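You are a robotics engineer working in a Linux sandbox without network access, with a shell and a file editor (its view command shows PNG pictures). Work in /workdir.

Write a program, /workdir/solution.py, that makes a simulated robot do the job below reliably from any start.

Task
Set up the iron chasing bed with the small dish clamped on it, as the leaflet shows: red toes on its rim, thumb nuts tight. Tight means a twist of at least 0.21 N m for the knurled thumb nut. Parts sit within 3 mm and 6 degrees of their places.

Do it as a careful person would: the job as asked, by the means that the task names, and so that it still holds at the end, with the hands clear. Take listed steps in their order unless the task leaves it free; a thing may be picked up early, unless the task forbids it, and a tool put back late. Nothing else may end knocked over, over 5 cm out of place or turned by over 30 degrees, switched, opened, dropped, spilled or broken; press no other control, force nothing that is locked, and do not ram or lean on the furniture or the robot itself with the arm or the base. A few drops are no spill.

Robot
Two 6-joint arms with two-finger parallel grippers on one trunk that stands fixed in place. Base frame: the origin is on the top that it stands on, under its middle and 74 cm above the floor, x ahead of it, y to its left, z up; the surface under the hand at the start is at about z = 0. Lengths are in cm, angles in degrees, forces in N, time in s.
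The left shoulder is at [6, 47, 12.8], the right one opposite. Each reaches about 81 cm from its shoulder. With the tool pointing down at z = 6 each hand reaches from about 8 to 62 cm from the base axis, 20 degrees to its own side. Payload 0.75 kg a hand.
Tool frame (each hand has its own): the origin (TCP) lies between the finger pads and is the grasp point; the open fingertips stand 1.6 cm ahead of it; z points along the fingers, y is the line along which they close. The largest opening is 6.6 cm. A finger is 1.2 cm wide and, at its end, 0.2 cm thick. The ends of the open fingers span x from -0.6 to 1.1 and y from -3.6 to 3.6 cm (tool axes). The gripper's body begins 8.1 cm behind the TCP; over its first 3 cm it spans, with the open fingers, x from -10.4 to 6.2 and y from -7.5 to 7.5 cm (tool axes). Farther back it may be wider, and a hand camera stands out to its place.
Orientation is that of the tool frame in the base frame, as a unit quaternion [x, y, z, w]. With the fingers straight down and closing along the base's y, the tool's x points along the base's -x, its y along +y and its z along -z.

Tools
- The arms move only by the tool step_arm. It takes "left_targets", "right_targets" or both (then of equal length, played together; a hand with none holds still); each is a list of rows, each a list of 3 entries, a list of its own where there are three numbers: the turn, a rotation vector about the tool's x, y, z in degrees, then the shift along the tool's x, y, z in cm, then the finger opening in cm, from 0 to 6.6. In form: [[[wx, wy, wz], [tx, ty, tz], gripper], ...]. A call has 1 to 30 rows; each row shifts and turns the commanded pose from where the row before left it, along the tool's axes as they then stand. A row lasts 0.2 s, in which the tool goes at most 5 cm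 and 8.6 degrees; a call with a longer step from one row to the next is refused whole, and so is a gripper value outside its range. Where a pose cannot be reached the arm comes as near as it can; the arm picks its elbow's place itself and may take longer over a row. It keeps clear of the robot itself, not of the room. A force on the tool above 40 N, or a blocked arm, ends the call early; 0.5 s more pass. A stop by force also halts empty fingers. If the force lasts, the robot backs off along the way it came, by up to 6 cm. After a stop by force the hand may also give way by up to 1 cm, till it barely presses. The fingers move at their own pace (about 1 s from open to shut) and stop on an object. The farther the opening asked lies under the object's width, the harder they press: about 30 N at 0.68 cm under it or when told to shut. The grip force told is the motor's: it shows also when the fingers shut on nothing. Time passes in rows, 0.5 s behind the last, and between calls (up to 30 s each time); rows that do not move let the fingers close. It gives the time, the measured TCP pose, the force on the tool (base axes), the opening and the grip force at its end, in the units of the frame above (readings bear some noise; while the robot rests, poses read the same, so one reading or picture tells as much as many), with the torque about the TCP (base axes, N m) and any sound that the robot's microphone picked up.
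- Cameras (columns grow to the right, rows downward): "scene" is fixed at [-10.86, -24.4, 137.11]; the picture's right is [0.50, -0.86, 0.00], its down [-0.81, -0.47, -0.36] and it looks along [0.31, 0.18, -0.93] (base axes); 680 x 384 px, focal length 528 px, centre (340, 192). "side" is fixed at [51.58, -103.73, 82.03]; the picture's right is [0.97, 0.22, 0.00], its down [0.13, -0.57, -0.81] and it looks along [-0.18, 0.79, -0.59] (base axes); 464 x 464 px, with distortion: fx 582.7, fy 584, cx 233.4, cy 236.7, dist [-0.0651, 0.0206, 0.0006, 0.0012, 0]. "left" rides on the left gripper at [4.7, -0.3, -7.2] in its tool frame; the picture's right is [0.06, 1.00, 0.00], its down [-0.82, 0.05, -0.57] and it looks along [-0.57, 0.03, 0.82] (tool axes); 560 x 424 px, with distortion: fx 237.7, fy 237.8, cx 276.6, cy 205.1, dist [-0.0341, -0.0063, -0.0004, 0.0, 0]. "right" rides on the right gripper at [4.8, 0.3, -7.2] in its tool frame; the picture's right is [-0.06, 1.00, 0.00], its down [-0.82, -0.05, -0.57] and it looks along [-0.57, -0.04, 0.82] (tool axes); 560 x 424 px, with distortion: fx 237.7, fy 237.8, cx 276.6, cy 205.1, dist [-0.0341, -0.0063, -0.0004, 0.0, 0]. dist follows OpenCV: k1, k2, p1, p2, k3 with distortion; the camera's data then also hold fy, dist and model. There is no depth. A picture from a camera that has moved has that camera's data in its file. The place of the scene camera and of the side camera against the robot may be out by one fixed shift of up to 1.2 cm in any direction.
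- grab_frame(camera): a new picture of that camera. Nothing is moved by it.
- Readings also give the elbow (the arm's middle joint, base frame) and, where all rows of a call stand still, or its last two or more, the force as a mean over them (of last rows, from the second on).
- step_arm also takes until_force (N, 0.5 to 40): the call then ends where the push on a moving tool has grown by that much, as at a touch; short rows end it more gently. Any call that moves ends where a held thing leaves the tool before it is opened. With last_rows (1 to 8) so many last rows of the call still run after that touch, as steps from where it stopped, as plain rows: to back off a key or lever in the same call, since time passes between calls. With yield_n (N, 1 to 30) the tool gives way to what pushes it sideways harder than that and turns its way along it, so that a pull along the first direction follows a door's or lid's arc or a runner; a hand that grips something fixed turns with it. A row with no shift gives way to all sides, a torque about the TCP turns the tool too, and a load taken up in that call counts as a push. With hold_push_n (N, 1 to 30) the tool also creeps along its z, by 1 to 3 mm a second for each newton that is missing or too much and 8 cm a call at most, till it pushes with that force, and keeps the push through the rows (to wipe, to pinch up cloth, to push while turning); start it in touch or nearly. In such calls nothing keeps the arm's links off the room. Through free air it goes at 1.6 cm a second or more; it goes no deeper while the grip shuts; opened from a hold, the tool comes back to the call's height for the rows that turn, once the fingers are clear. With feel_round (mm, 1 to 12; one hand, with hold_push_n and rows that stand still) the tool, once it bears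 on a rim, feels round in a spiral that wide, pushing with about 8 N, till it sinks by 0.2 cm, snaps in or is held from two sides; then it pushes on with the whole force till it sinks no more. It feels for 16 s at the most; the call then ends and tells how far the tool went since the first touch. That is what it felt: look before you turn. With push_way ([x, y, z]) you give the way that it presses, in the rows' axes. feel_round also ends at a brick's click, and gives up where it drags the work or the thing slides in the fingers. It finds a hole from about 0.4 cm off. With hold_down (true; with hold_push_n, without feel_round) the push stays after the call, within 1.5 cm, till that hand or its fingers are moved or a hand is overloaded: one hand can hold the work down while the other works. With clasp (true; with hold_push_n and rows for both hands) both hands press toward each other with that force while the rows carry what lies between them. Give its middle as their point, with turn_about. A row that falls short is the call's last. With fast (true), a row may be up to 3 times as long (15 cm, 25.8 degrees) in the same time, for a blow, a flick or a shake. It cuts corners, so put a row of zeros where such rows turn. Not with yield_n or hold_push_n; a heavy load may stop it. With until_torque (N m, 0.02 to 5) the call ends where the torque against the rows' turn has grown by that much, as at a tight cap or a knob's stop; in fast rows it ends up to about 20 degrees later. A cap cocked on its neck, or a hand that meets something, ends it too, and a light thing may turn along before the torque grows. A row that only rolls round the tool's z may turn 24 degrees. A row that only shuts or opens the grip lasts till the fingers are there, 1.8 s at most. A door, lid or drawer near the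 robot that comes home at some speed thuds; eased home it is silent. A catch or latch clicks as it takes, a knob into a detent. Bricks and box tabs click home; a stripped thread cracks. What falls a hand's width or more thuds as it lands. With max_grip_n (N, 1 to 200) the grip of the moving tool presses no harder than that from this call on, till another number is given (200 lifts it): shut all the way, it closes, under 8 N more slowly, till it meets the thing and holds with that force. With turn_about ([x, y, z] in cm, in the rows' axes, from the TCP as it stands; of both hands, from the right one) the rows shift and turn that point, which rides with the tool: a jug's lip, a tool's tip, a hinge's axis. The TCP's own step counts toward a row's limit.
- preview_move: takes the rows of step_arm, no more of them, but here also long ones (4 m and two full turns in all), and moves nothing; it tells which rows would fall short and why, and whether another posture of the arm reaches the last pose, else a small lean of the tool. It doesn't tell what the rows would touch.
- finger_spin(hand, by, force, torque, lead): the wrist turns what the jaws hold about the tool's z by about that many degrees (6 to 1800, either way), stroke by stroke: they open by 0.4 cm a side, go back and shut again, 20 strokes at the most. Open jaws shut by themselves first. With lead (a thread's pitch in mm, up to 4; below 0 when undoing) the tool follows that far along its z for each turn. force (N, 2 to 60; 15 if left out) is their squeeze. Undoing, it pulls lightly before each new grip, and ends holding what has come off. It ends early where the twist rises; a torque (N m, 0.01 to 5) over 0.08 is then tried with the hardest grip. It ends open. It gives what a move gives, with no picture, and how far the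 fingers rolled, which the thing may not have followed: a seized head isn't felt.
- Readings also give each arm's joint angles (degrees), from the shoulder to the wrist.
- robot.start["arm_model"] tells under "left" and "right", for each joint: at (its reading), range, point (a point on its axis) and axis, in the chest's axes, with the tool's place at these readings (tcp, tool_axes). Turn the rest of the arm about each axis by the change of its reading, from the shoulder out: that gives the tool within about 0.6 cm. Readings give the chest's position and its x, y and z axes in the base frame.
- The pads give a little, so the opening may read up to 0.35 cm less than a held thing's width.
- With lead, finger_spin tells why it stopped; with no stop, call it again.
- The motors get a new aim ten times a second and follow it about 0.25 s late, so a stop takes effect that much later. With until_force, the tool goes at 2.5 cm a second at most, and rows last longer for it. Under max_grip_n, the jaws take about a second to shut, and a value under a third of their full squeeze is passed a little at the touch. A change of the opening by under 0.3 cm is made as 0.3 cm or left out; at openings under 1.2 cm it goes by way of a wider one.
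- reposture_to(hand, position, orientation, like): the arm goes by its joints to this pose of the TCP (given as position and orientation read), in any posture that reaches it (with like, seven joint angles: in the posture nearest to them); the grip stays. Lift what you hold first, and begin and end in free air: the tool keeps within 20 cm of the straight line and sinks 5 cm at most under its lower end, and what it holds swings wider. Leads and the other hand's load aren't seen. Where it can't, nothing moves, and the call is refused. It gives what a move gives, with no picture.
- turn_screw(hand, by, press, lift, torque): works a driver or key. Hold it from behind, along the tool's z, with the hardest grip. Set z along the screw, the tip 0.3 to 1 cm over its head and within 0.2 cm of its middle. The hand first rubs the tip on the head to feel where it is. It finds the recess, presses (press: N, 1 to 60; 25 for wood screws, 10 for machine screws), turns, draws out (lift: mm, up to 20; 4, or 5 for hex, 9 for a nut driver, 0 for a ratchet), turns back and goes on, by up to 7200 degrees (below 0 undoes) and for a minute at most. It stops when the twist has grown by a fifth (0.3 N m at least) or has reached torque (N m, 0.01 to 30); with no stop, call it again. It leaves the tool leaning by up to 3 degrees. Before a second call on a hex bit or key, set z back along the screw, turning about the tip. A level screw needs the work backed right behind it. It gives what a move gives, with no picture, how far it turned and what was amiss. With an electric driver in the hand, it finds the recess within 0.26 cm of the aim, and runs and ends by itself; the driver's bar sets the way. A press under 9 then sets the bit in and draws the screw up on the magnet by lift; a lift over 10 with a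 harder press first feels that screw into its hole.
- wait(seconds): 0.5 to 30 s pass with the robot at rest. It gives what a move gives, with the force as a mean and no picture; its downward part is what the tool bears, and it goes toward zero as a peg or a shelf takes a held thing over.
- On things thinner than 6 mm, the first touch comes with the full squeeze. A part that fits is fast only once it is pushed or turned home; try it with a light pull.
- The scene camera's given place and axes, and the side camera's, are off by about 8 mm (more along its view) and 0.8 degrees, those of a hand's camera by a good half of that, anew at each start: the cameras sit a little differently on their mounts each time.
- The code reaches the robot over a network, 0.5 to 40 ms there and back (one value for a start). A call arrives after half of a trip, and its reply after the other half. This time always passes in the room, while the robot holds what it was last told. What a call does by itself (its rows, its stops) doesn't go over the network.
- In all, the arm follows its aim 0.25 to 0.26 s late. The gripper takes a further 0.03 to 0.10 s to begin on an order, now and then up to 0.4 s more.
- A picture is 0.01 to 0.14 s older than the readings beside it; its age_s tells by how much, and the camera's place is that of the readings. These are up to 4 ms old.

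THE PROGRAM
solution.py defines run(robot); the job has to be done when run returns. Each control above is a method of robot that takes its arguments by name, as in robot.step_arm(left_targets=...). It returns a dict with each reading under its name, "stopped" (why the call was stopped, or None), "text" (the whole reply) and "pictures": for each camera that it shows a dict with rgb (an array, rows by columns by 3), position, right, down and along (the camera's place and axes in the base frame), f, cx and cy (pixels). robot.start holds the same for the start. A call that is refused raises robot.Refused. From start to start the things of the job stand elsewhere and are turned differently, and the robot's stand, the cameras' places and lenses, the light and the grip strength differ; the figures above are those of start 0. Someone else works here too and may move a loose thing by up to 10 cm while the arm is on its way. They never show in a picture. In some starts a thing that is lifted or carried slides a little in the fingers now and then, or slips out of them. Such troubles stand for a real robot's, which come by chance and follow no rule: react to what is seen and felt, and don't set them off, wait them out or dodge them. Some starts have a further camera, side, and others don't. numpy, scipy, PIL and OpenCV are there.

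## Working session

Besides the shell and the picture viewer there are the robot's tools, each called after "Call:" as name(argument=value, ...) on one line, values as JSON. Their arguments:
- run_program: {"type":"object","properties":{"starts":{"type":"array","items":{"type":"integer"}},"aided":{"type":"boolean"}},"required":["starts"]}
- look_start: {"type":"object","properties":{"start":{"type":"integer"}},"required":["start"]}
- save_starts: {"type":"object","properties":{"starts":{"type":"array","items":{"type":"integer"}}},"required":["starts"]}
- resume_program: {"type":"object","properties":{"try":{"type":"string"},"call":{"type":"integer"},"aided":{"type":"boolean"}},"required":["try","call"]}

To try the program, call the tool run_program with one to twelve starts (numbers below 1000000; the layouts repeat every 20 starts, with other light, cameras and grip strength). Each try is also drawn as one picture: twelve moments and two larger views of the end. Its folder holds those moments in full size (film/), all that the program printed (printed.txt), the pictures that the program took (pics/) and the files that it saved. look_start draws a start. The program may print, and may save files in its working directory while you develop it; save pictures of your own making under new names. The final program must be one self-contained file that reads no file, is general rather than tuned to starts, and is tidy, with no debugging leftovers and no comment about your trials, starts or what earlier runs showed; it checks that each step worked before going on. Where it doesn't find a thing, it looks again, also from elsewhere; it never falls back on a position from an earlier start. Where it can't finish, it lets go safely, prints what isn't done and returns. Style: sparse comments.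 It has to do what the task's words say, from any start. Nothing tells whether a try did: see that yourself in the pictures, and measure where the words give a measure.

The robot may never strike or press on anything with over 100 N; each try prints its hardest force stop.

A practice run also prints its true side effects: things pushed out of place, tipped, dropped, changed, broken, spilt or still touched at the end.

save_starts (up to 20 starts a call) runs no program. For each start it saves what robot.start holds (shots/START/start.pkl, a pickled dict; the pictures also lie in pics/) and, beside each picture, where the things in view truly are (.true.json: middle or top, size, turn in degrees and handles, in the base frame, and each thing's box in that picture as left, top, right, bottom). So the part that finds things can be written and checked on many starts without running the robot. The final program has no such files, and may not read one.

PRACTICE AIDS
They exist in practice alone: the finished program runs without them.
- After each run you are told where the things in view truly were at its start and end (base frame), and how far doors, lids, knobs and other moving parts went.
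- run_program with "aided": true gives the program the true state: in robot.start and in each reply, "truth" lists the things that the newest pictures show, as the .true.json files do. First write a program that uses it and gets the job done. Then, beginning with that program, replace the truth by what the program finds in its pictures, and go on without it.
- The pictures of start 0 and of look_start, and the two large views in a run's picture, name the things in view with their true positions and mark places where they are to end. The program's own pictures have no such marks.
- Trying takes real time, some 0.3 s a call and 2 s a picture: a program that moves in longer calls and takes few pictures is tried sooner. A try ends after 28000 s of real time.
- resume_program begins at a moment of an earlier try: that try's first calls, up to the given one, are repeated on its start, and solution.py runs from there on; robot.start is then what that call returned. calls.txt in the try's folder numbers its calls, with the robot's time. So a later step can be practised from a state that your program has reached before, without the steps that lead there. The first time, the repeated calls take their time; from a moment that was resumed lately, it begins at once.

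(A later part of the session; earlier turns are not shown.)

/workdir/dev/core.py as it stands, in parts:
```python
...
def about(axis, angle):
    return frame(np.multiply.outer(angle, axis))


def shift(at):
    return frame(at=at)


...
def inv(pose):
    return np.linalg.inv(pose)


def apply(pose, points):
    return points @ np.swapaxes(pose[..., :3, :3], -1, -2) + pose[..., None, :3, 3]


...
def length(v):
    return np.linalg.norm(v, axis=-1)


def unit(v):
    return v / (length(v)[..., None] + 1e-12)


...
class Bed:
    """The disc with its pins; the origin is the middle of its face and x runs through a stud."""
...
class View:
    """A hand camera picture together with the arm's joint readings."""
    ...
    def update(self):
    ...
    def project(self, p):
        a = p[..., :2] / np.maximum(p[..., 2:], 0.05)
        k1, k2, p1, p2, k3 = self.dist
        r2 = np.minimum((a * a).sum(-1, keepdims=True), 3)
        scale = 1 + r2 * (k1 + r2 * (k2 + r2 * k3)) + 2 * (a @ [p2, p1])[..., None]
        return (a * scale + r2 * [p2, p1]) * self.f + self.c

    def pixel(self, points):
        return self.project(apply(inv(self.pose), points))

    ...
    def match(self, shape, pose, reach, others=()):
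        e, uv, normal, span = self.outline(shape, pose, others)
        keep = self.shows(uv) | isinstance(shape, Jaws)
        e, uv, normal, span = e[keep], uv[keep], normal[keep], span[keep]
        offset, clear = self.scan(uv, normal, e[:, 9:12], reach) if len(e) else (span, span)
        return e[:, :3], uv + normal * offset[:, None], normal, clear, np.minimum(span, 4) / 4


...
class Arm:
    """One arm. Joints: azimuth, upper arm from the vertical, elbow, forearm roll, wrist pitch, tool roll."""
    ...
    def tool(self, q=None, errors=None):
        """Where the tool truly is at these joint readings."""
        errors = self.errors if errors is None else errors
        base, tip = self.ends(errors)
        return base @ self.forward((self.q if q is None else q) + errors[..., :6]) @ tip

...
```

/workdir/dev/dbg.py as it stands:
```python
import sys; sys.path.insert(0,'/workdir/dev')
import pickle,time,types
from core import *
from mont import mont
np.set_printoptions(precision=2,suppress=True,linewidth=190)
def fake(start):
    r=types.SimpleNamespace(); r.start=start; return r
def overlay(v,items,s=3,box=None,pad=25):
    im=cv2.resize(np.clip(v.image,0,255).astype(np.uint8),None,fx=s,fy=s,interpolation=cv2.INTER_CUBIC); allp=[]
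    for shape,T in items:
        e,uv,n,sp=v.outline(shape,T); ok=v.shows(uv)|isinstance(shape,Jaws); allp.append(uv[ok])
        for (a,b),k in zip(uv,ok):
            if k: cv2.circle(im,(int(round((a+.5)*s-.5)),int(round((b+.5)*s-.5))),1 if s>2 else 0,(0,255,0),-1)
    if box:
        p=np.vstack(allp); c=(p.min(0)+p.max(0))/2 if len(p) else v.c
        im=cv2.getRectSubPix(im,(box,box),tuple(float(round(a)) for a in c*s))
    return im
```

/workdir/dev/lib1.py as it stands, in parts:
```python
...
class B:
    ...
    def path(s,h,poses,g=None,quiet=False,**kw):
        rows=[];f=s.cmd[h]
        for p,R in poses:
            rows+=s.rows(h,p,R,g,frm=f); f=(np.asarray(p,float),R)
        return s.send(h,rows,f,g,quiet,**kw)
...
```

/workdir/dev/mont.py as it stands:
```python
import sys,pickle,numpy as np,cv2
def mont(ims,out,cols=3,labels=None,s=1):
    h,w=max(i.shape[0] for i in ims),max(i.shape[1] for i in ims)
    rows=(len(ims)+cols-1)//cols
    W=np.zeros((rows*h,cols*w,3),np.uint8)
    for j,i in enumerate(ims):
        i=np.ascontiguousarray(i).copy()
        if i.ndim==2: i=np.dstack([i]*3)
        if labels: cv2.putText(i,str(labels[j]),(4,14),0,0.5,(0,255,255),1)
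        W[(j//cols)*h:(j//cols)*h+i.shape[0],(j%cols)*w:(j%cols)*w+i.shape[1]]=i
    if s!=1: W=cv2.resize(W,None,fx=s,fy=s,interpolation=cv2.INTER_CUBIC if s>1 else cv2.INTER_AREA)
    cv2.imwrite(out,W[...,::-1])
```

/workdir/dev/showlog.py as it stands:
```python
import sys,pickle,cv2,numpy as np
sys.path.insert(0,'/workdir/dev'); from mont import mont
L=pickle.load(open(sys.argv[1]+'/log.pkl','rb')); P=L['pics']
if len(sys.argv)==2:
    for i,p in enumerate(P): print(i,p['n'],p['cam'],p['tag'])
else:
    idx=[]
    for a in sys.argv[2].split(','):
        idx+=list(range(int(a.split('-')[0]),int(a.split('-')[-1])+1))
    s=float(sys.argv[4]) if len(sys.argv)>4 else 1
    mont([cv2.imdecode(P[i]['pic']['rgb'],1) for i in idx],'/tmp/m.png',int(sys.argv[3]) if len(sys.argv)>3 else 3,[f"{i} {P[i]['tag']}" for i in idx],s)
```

View /tmp/m.png

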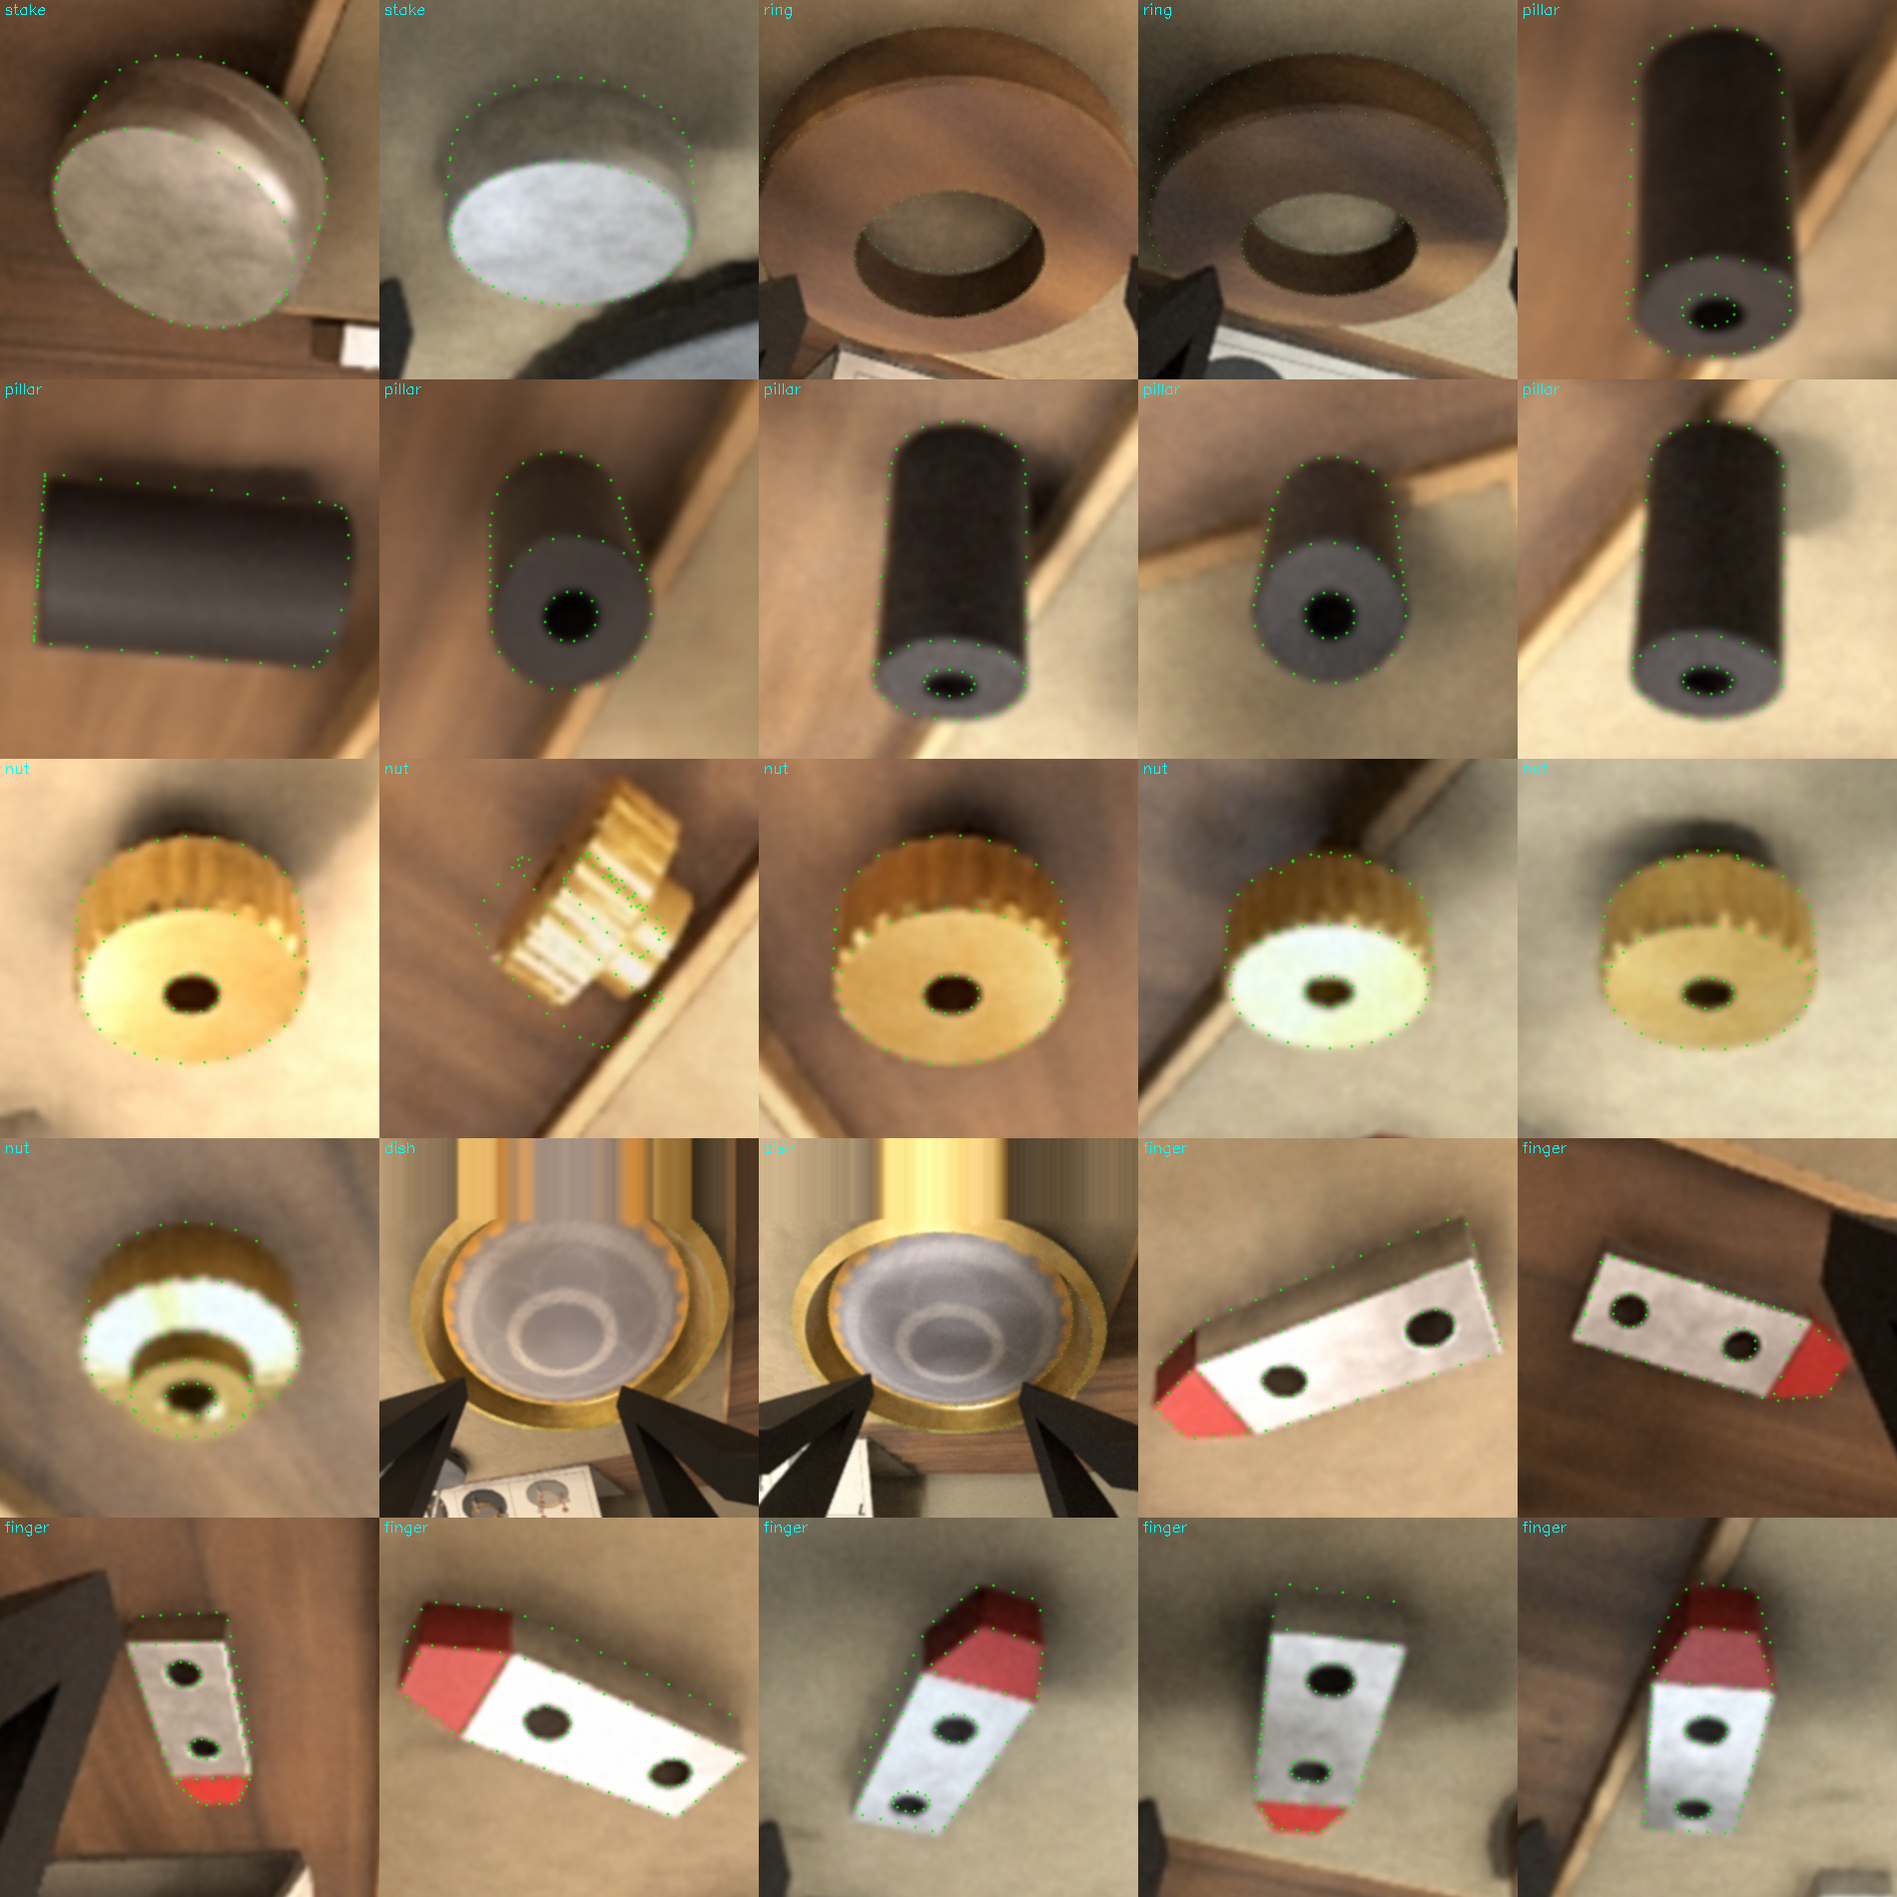

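```bash
cd /workdir; python3 dev/showlog.py runs/007_start4 21-23,25,29-33 3 0.9
```

```text
(no output)
```

View /tmp/m.png

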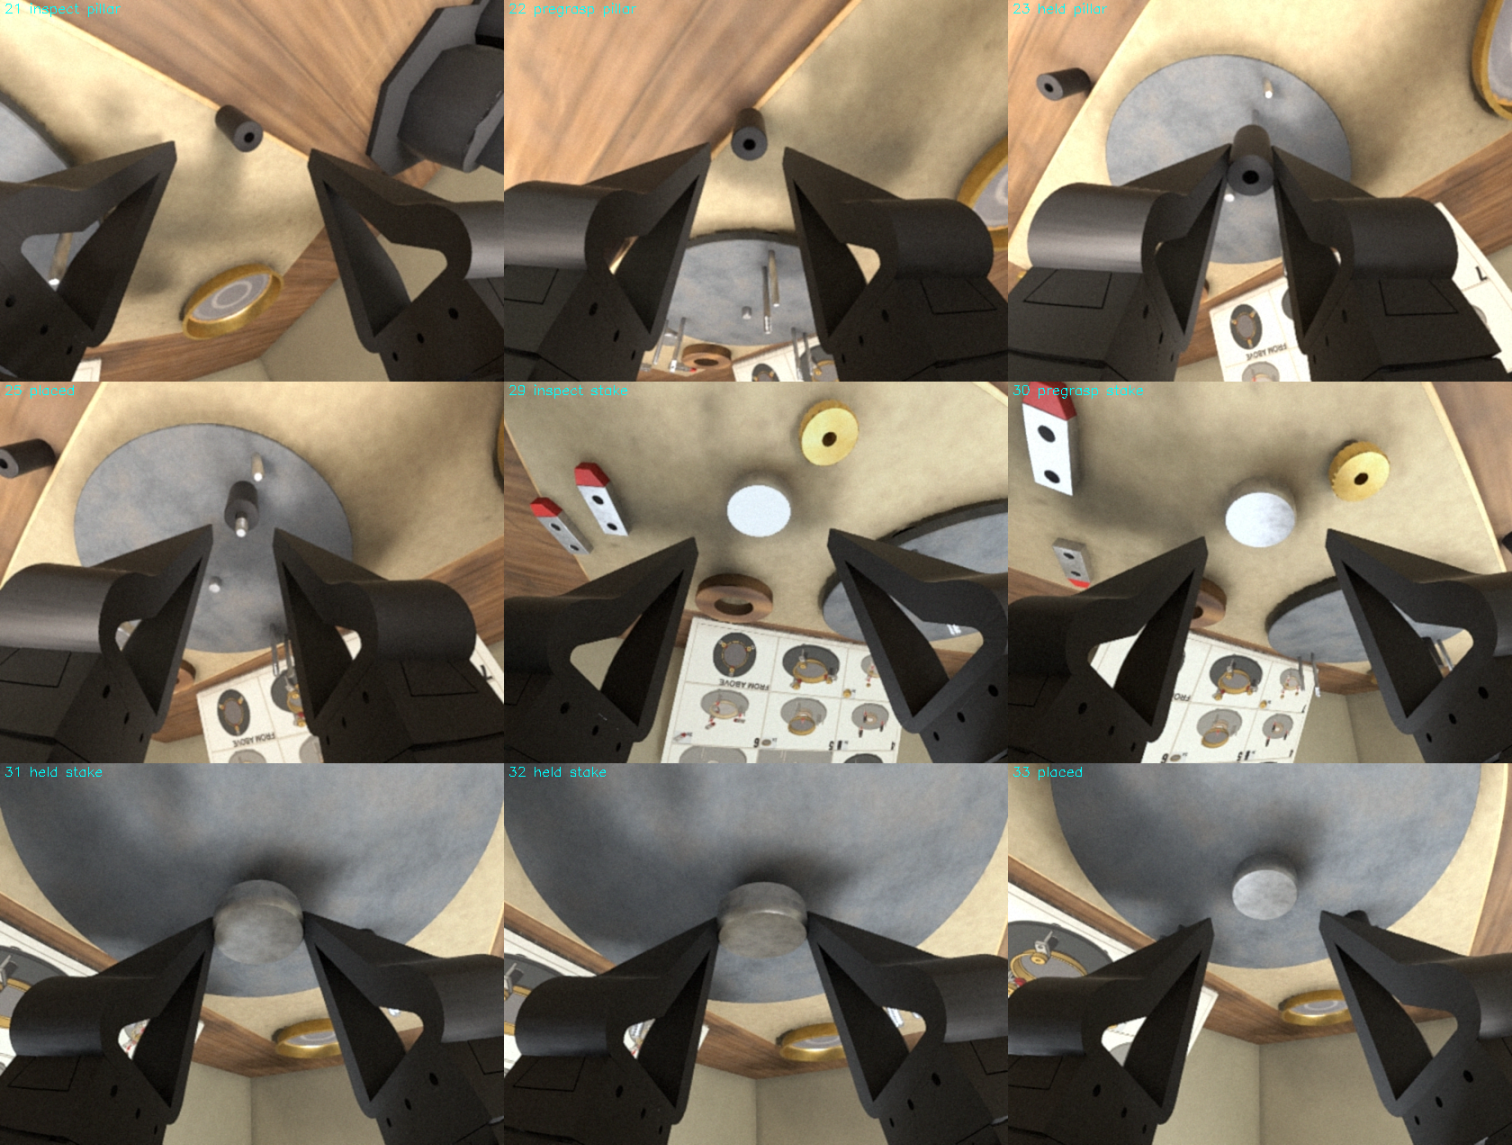

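```bash
cd /workdir; python3 - <<'E'
import json,glob
j=json.load(open(glob.glob('shots/4/pics/*scene*.true.json')[0]))
for t in (j if isinstance(j,list) else j.get('things',j)): print({k:v for k,v in t.items() if k!='box'})
E
cat > /tmp/bedfit.py <<'E'
import sys; sys.path.insert(0,'/workdir/dev')
from dbg import *
import core
L=pickle.load(open('/workdir/runs/007_start4/log.pkl','rb')); st=L['states']['calibrated']
r=fake(L['start']); arms={}
for d in st['arms']:
    a=Arm(r,d['side']); a.__dict__.update(d); arms[a.side]=a
ims=[]
for i in (3,5,12,30):
    p=L['pics'][i]; pic=dict(p['pic']); pic['rgb']=cv2.imdecode(pic['rgb'],1); v=View(arms[p['cam']],pic,6.6)
    im=overlay(v,[(Bed(),st['bed'])],4); uv=v.pixel(apply(st['bed'],np.array([[0,0,0.]])))[0]
    ims.append(cv2.getRectSubPix(im,(1000,800),(float(uv[0]*4),float(uv[1]*4))))
mont(ims,'/tmp/m.png',2,s=.8)
E
python3 /tmp/bedfit.py
```

```text
{'name': 'iron chasing bed', 'centre': [36.0, 7.5, 4.7], 'size': [24.4, 24.4, 7.5], 'yaw': -88.0, 'tilt': 0, 'foot_top_z': [1.0, 8.5]}
{'name': 'round steel stake', 'centre': [34.8, -9.0, 1.8], 'size': [4.4, 4.4, 1.6], 'yaw': 82.0, 'tilt': 0, 'foot_top_z': [1.0, 2.6]}
{'name': 'wooden backing ring', 'centre': [45.1, -12.8, 1.8], 'size': [9.0, 8.8, 1.6], 'yaw': -88.0, 'tilt': 0, 'foot_top_z': [1.0, 2.6]}
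{'name': 'small scribed dish', 'centre': [41.7, 37.5, 2.0], 'size': [14.6, 14.6, 2.0], 'yaw': -72.0, 'tilt': 0, 'foot_top_z': [1.0, 3.0]}
{'name': 'clamp pillar', 'centre': [19.5, 4.3, 1.8], 'size': [2.0, 2.0, 3.6], 'yaw': 140.0, 'tilt': 0, 'foot_top_z': [0.0, 3.7]}
{'name': 'red-toed clamp finger', 'centre': [35.1, -25.0, 1.5], 'size': [5.7, 2.0, 0.9], 'yaw': 11.0, 'tilt': 0, 'foot_top_z': [1.0, 1.9]}
{'name': 'clamp pillar', 'centre': [20.1, 41.8, 2.8], 'size': [2.0, 2.0, 3.6], 'yaw': -63.0, 'tilt': 0, 'foot_top_z': [1.0, 4.7]}
{'name': 'red-toed clamp finger', 'centre': [46.0, -22.3, 1.5], 'size': [5.7, 2.0, 0.9], 'yaw': -162.0, 'tilt': 0, 'foot_top_z': [1.0, 1.9]}
{'name': 'clamp pillar', 'centre': [21.0, 23.5, 2.8], 'size': [2.0, 2.0, 3.6], 'yaw': 132.0, 'tilt': 0, 'foot_top_z': [1.0, 4.7]}
{'name': 'red-toed clamp finger', 'centre': [39.2, -29.3, 1.5], 'size': [5.7, 2.0, 0.9], 'yaw': 17.0, 'tilt': 0, 'foot_top_z': [1.0, 1.9]}
{'name': 'knurled thumb nut', 'centre': [27.1, -30.7, 1.9], 'size': [2.8, 2.8, 1.7], 'yaw': -8.0, 'tilt': 0, 'foot_top_z': [1.0, 2.7]}
{'name': 'knurled thumb nut', 'centre': [26.0, -12.3, 1.9], 'size': [2.8, 2.8, 1.7], 'yaw': -73.0, 'tilt': 0, 'foot_top_z': [1.0, 2.7]}
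{'name': 'knurled thumb nut', 'centre': [17.1, -20.7, 0.9], 'size': [2.8, 2.8, 1.7], 'yaw': -108.0, 'tilt': 180, 'foot_top_z': [0.0, 1.7]}
{'name': 'beige felt board', 'centre': [36.0, 7.5, 0.5], 'size': [76.0, 30.0, 1.0], 'yaw': -88.0, 'tilt': 0, 'foot_top_z': [0.0, 1.0]}
{'name': 'leaflet', 'centre': [64.7, 3.8, 13.3], 'size': [42.0, 19.3, 26.5], 'yaw': -90.0, 'tilt': 0, 'foot_top_z': [0.0, 26.5]}
```

View /tmp/m.png

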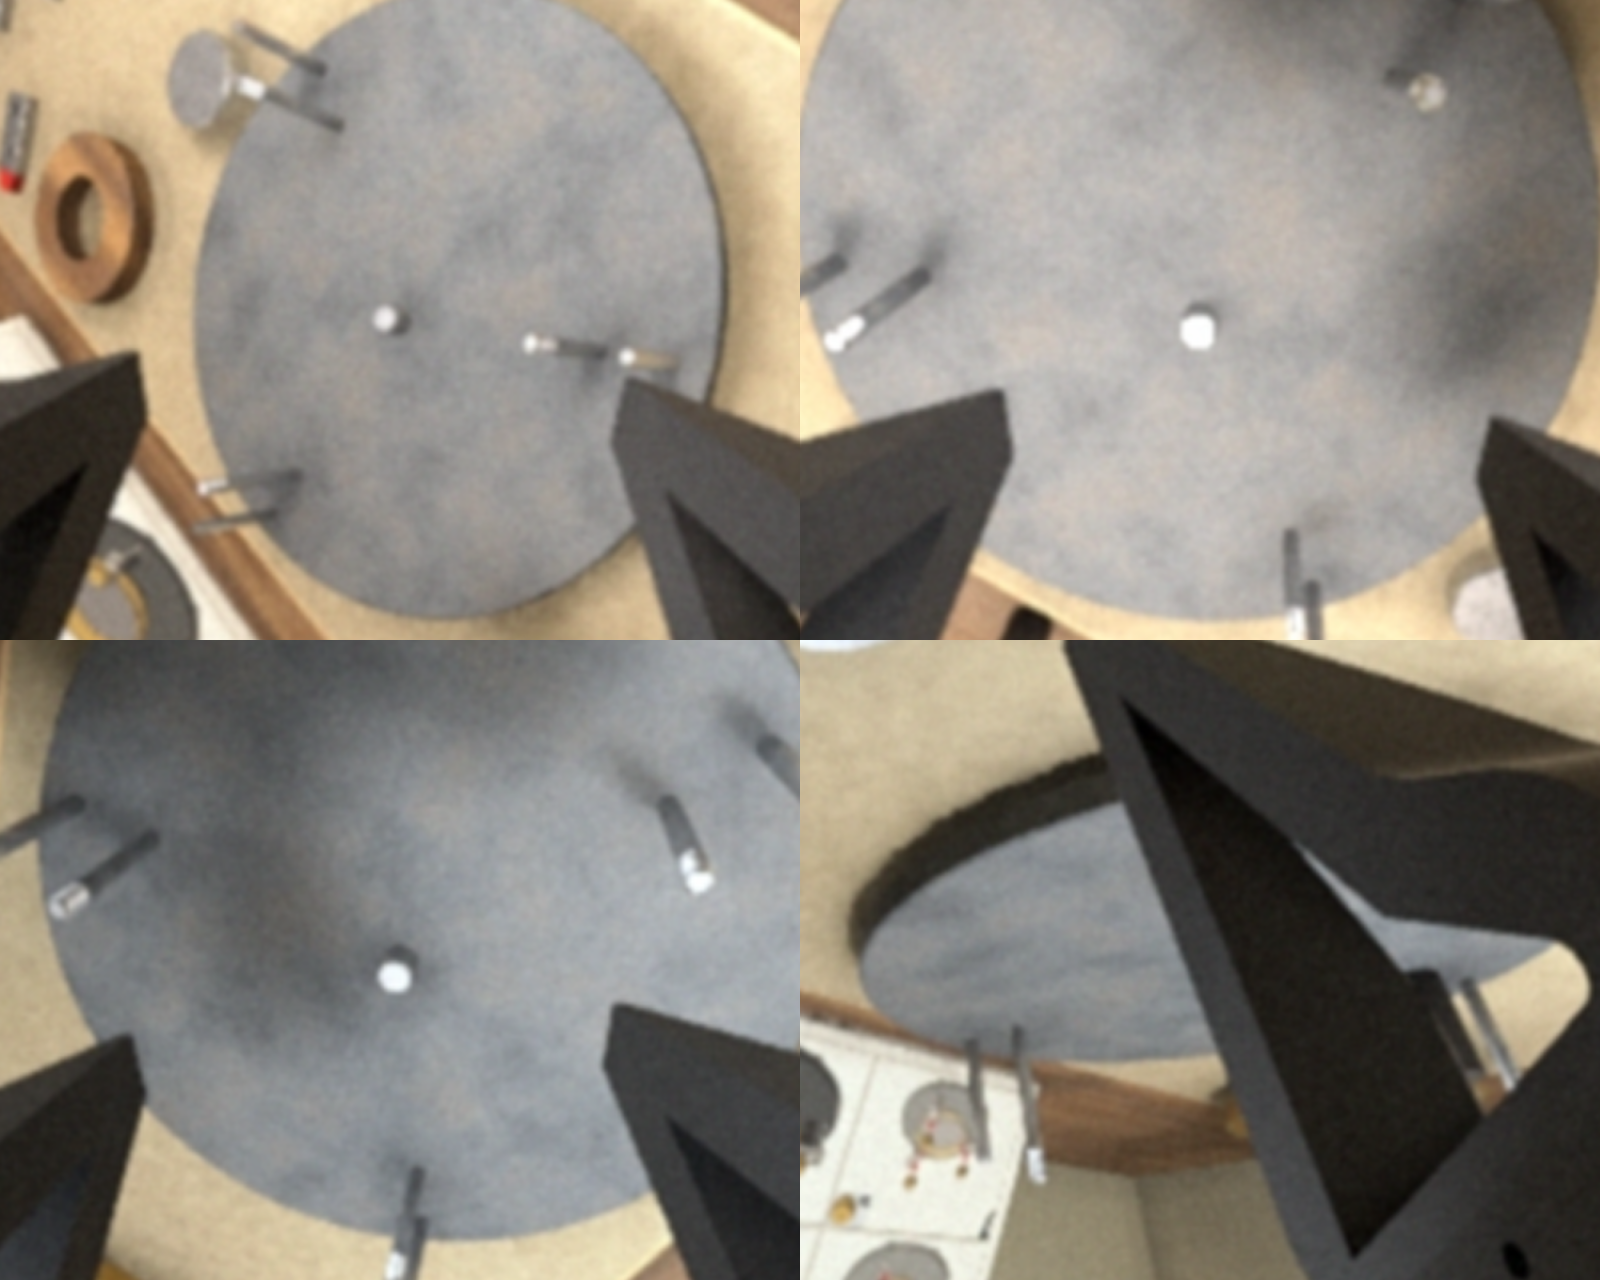

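```bash
cd /workdir; cat >> dev/dbg.py <<'E'
def load(folder,state='calibrated'):
    L=pickle.load(open(folder+'/log.pkl','rb')); st=L['states'][state]; r=fake(L['start']); arms={}
    for d in st['arms']:
        a=Arm(r,d['side']); a.__dict__.update(d); arms[a.side]=a
    def view(i):
        p=L['pics'][i]; pic=dict(p['pic']); pic['rgb']=cv2.imdecode(pic['rgb'],1); v=View(arms[p['cam']],pic,p['reply'][p['cam']+'_opening']); v.log=p; return v
    return L,st,arms,view
E
cat > /tmp/bedfit.py <<'E'
import sys; sys.path.insert(0,'/workdir/dev')
from dbg import *
import core
for folder in ('007_start4','007_start0'):
  L,st,arms,view=load('/workdir/runs/'+folder)
  for side in ('left','right'):
    a=arms[side]; vs=[view(i) for i,p in enumerate(L['pics'][:19]) if p['cam']==side]; q=np.array([v.q for v in vs]); bed=st['bed']
    M=[v.match(Bed(),inv(v.pose)@bed,2) for v in vs]
    def res(x):
        e=x[:16]; out=[]
        for v,(P,uv,n,c,w) in zip(vs,M):
            r=length(P[:,:2]); P=P.copy(); rim=r>11.9; stud=abs(r-8.5)<.5; gd=abs(r-11)<.5; boss=r<1
            u=unit(P*[1,1,0])
            P[rim]+=u[rim]*x[19]; P[stud&(P[:,2]>5.85),2]+=x[20]; P[gd&(P[:,2]>4.95),2]+=x[21]; P[boss&(P[:,2]>1.15),2]+=x[22]; P[gd]+=u[gd]*x[23]; P[stud]+=u[stud]*x[24]
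            T=inv(a.tool(v.q,e)@a.mount)@shift([x[16],x[17],0])@bed@about(Z,x[18])
            out.append(((v.project(apply(T,P))-uv)*n).sum(1)*np.sqrt(c*w)/.4)
        return np.r_[np.hstack(out),e/a.SPREAD,x[16:]/2]
    x=least_squares(res,np.r_[a.errors,np.zeros(9)],loss='cauchy').x
    print(folder,side,'dR,studtop,guidetop,boss,guideR,studR',x[19:])
E
python3 /tmp/bedfit.py
```

```text
007_start4 left dR,studtop,guidetop,boss,guideR,studR [-0.06 -0.12 -0.14  0.02 -0.05 -0.04]
007_start4 right dR,studtop,guidetop,boss,guideR,studR [-0.15 -0.21 -0.2  -0.02 -0.14 -0.11]
007_start0 left dR,studtop,guidetop,boss,guideR,studR [-0.05 -0.1  -0.11  0.04 -0.06 -0.05]
007_start0 right dR,studtop,guidetop,boss,guideR,studR [-0.12 -0.13 -0.15  0.02 -0.12 -0.09]
```

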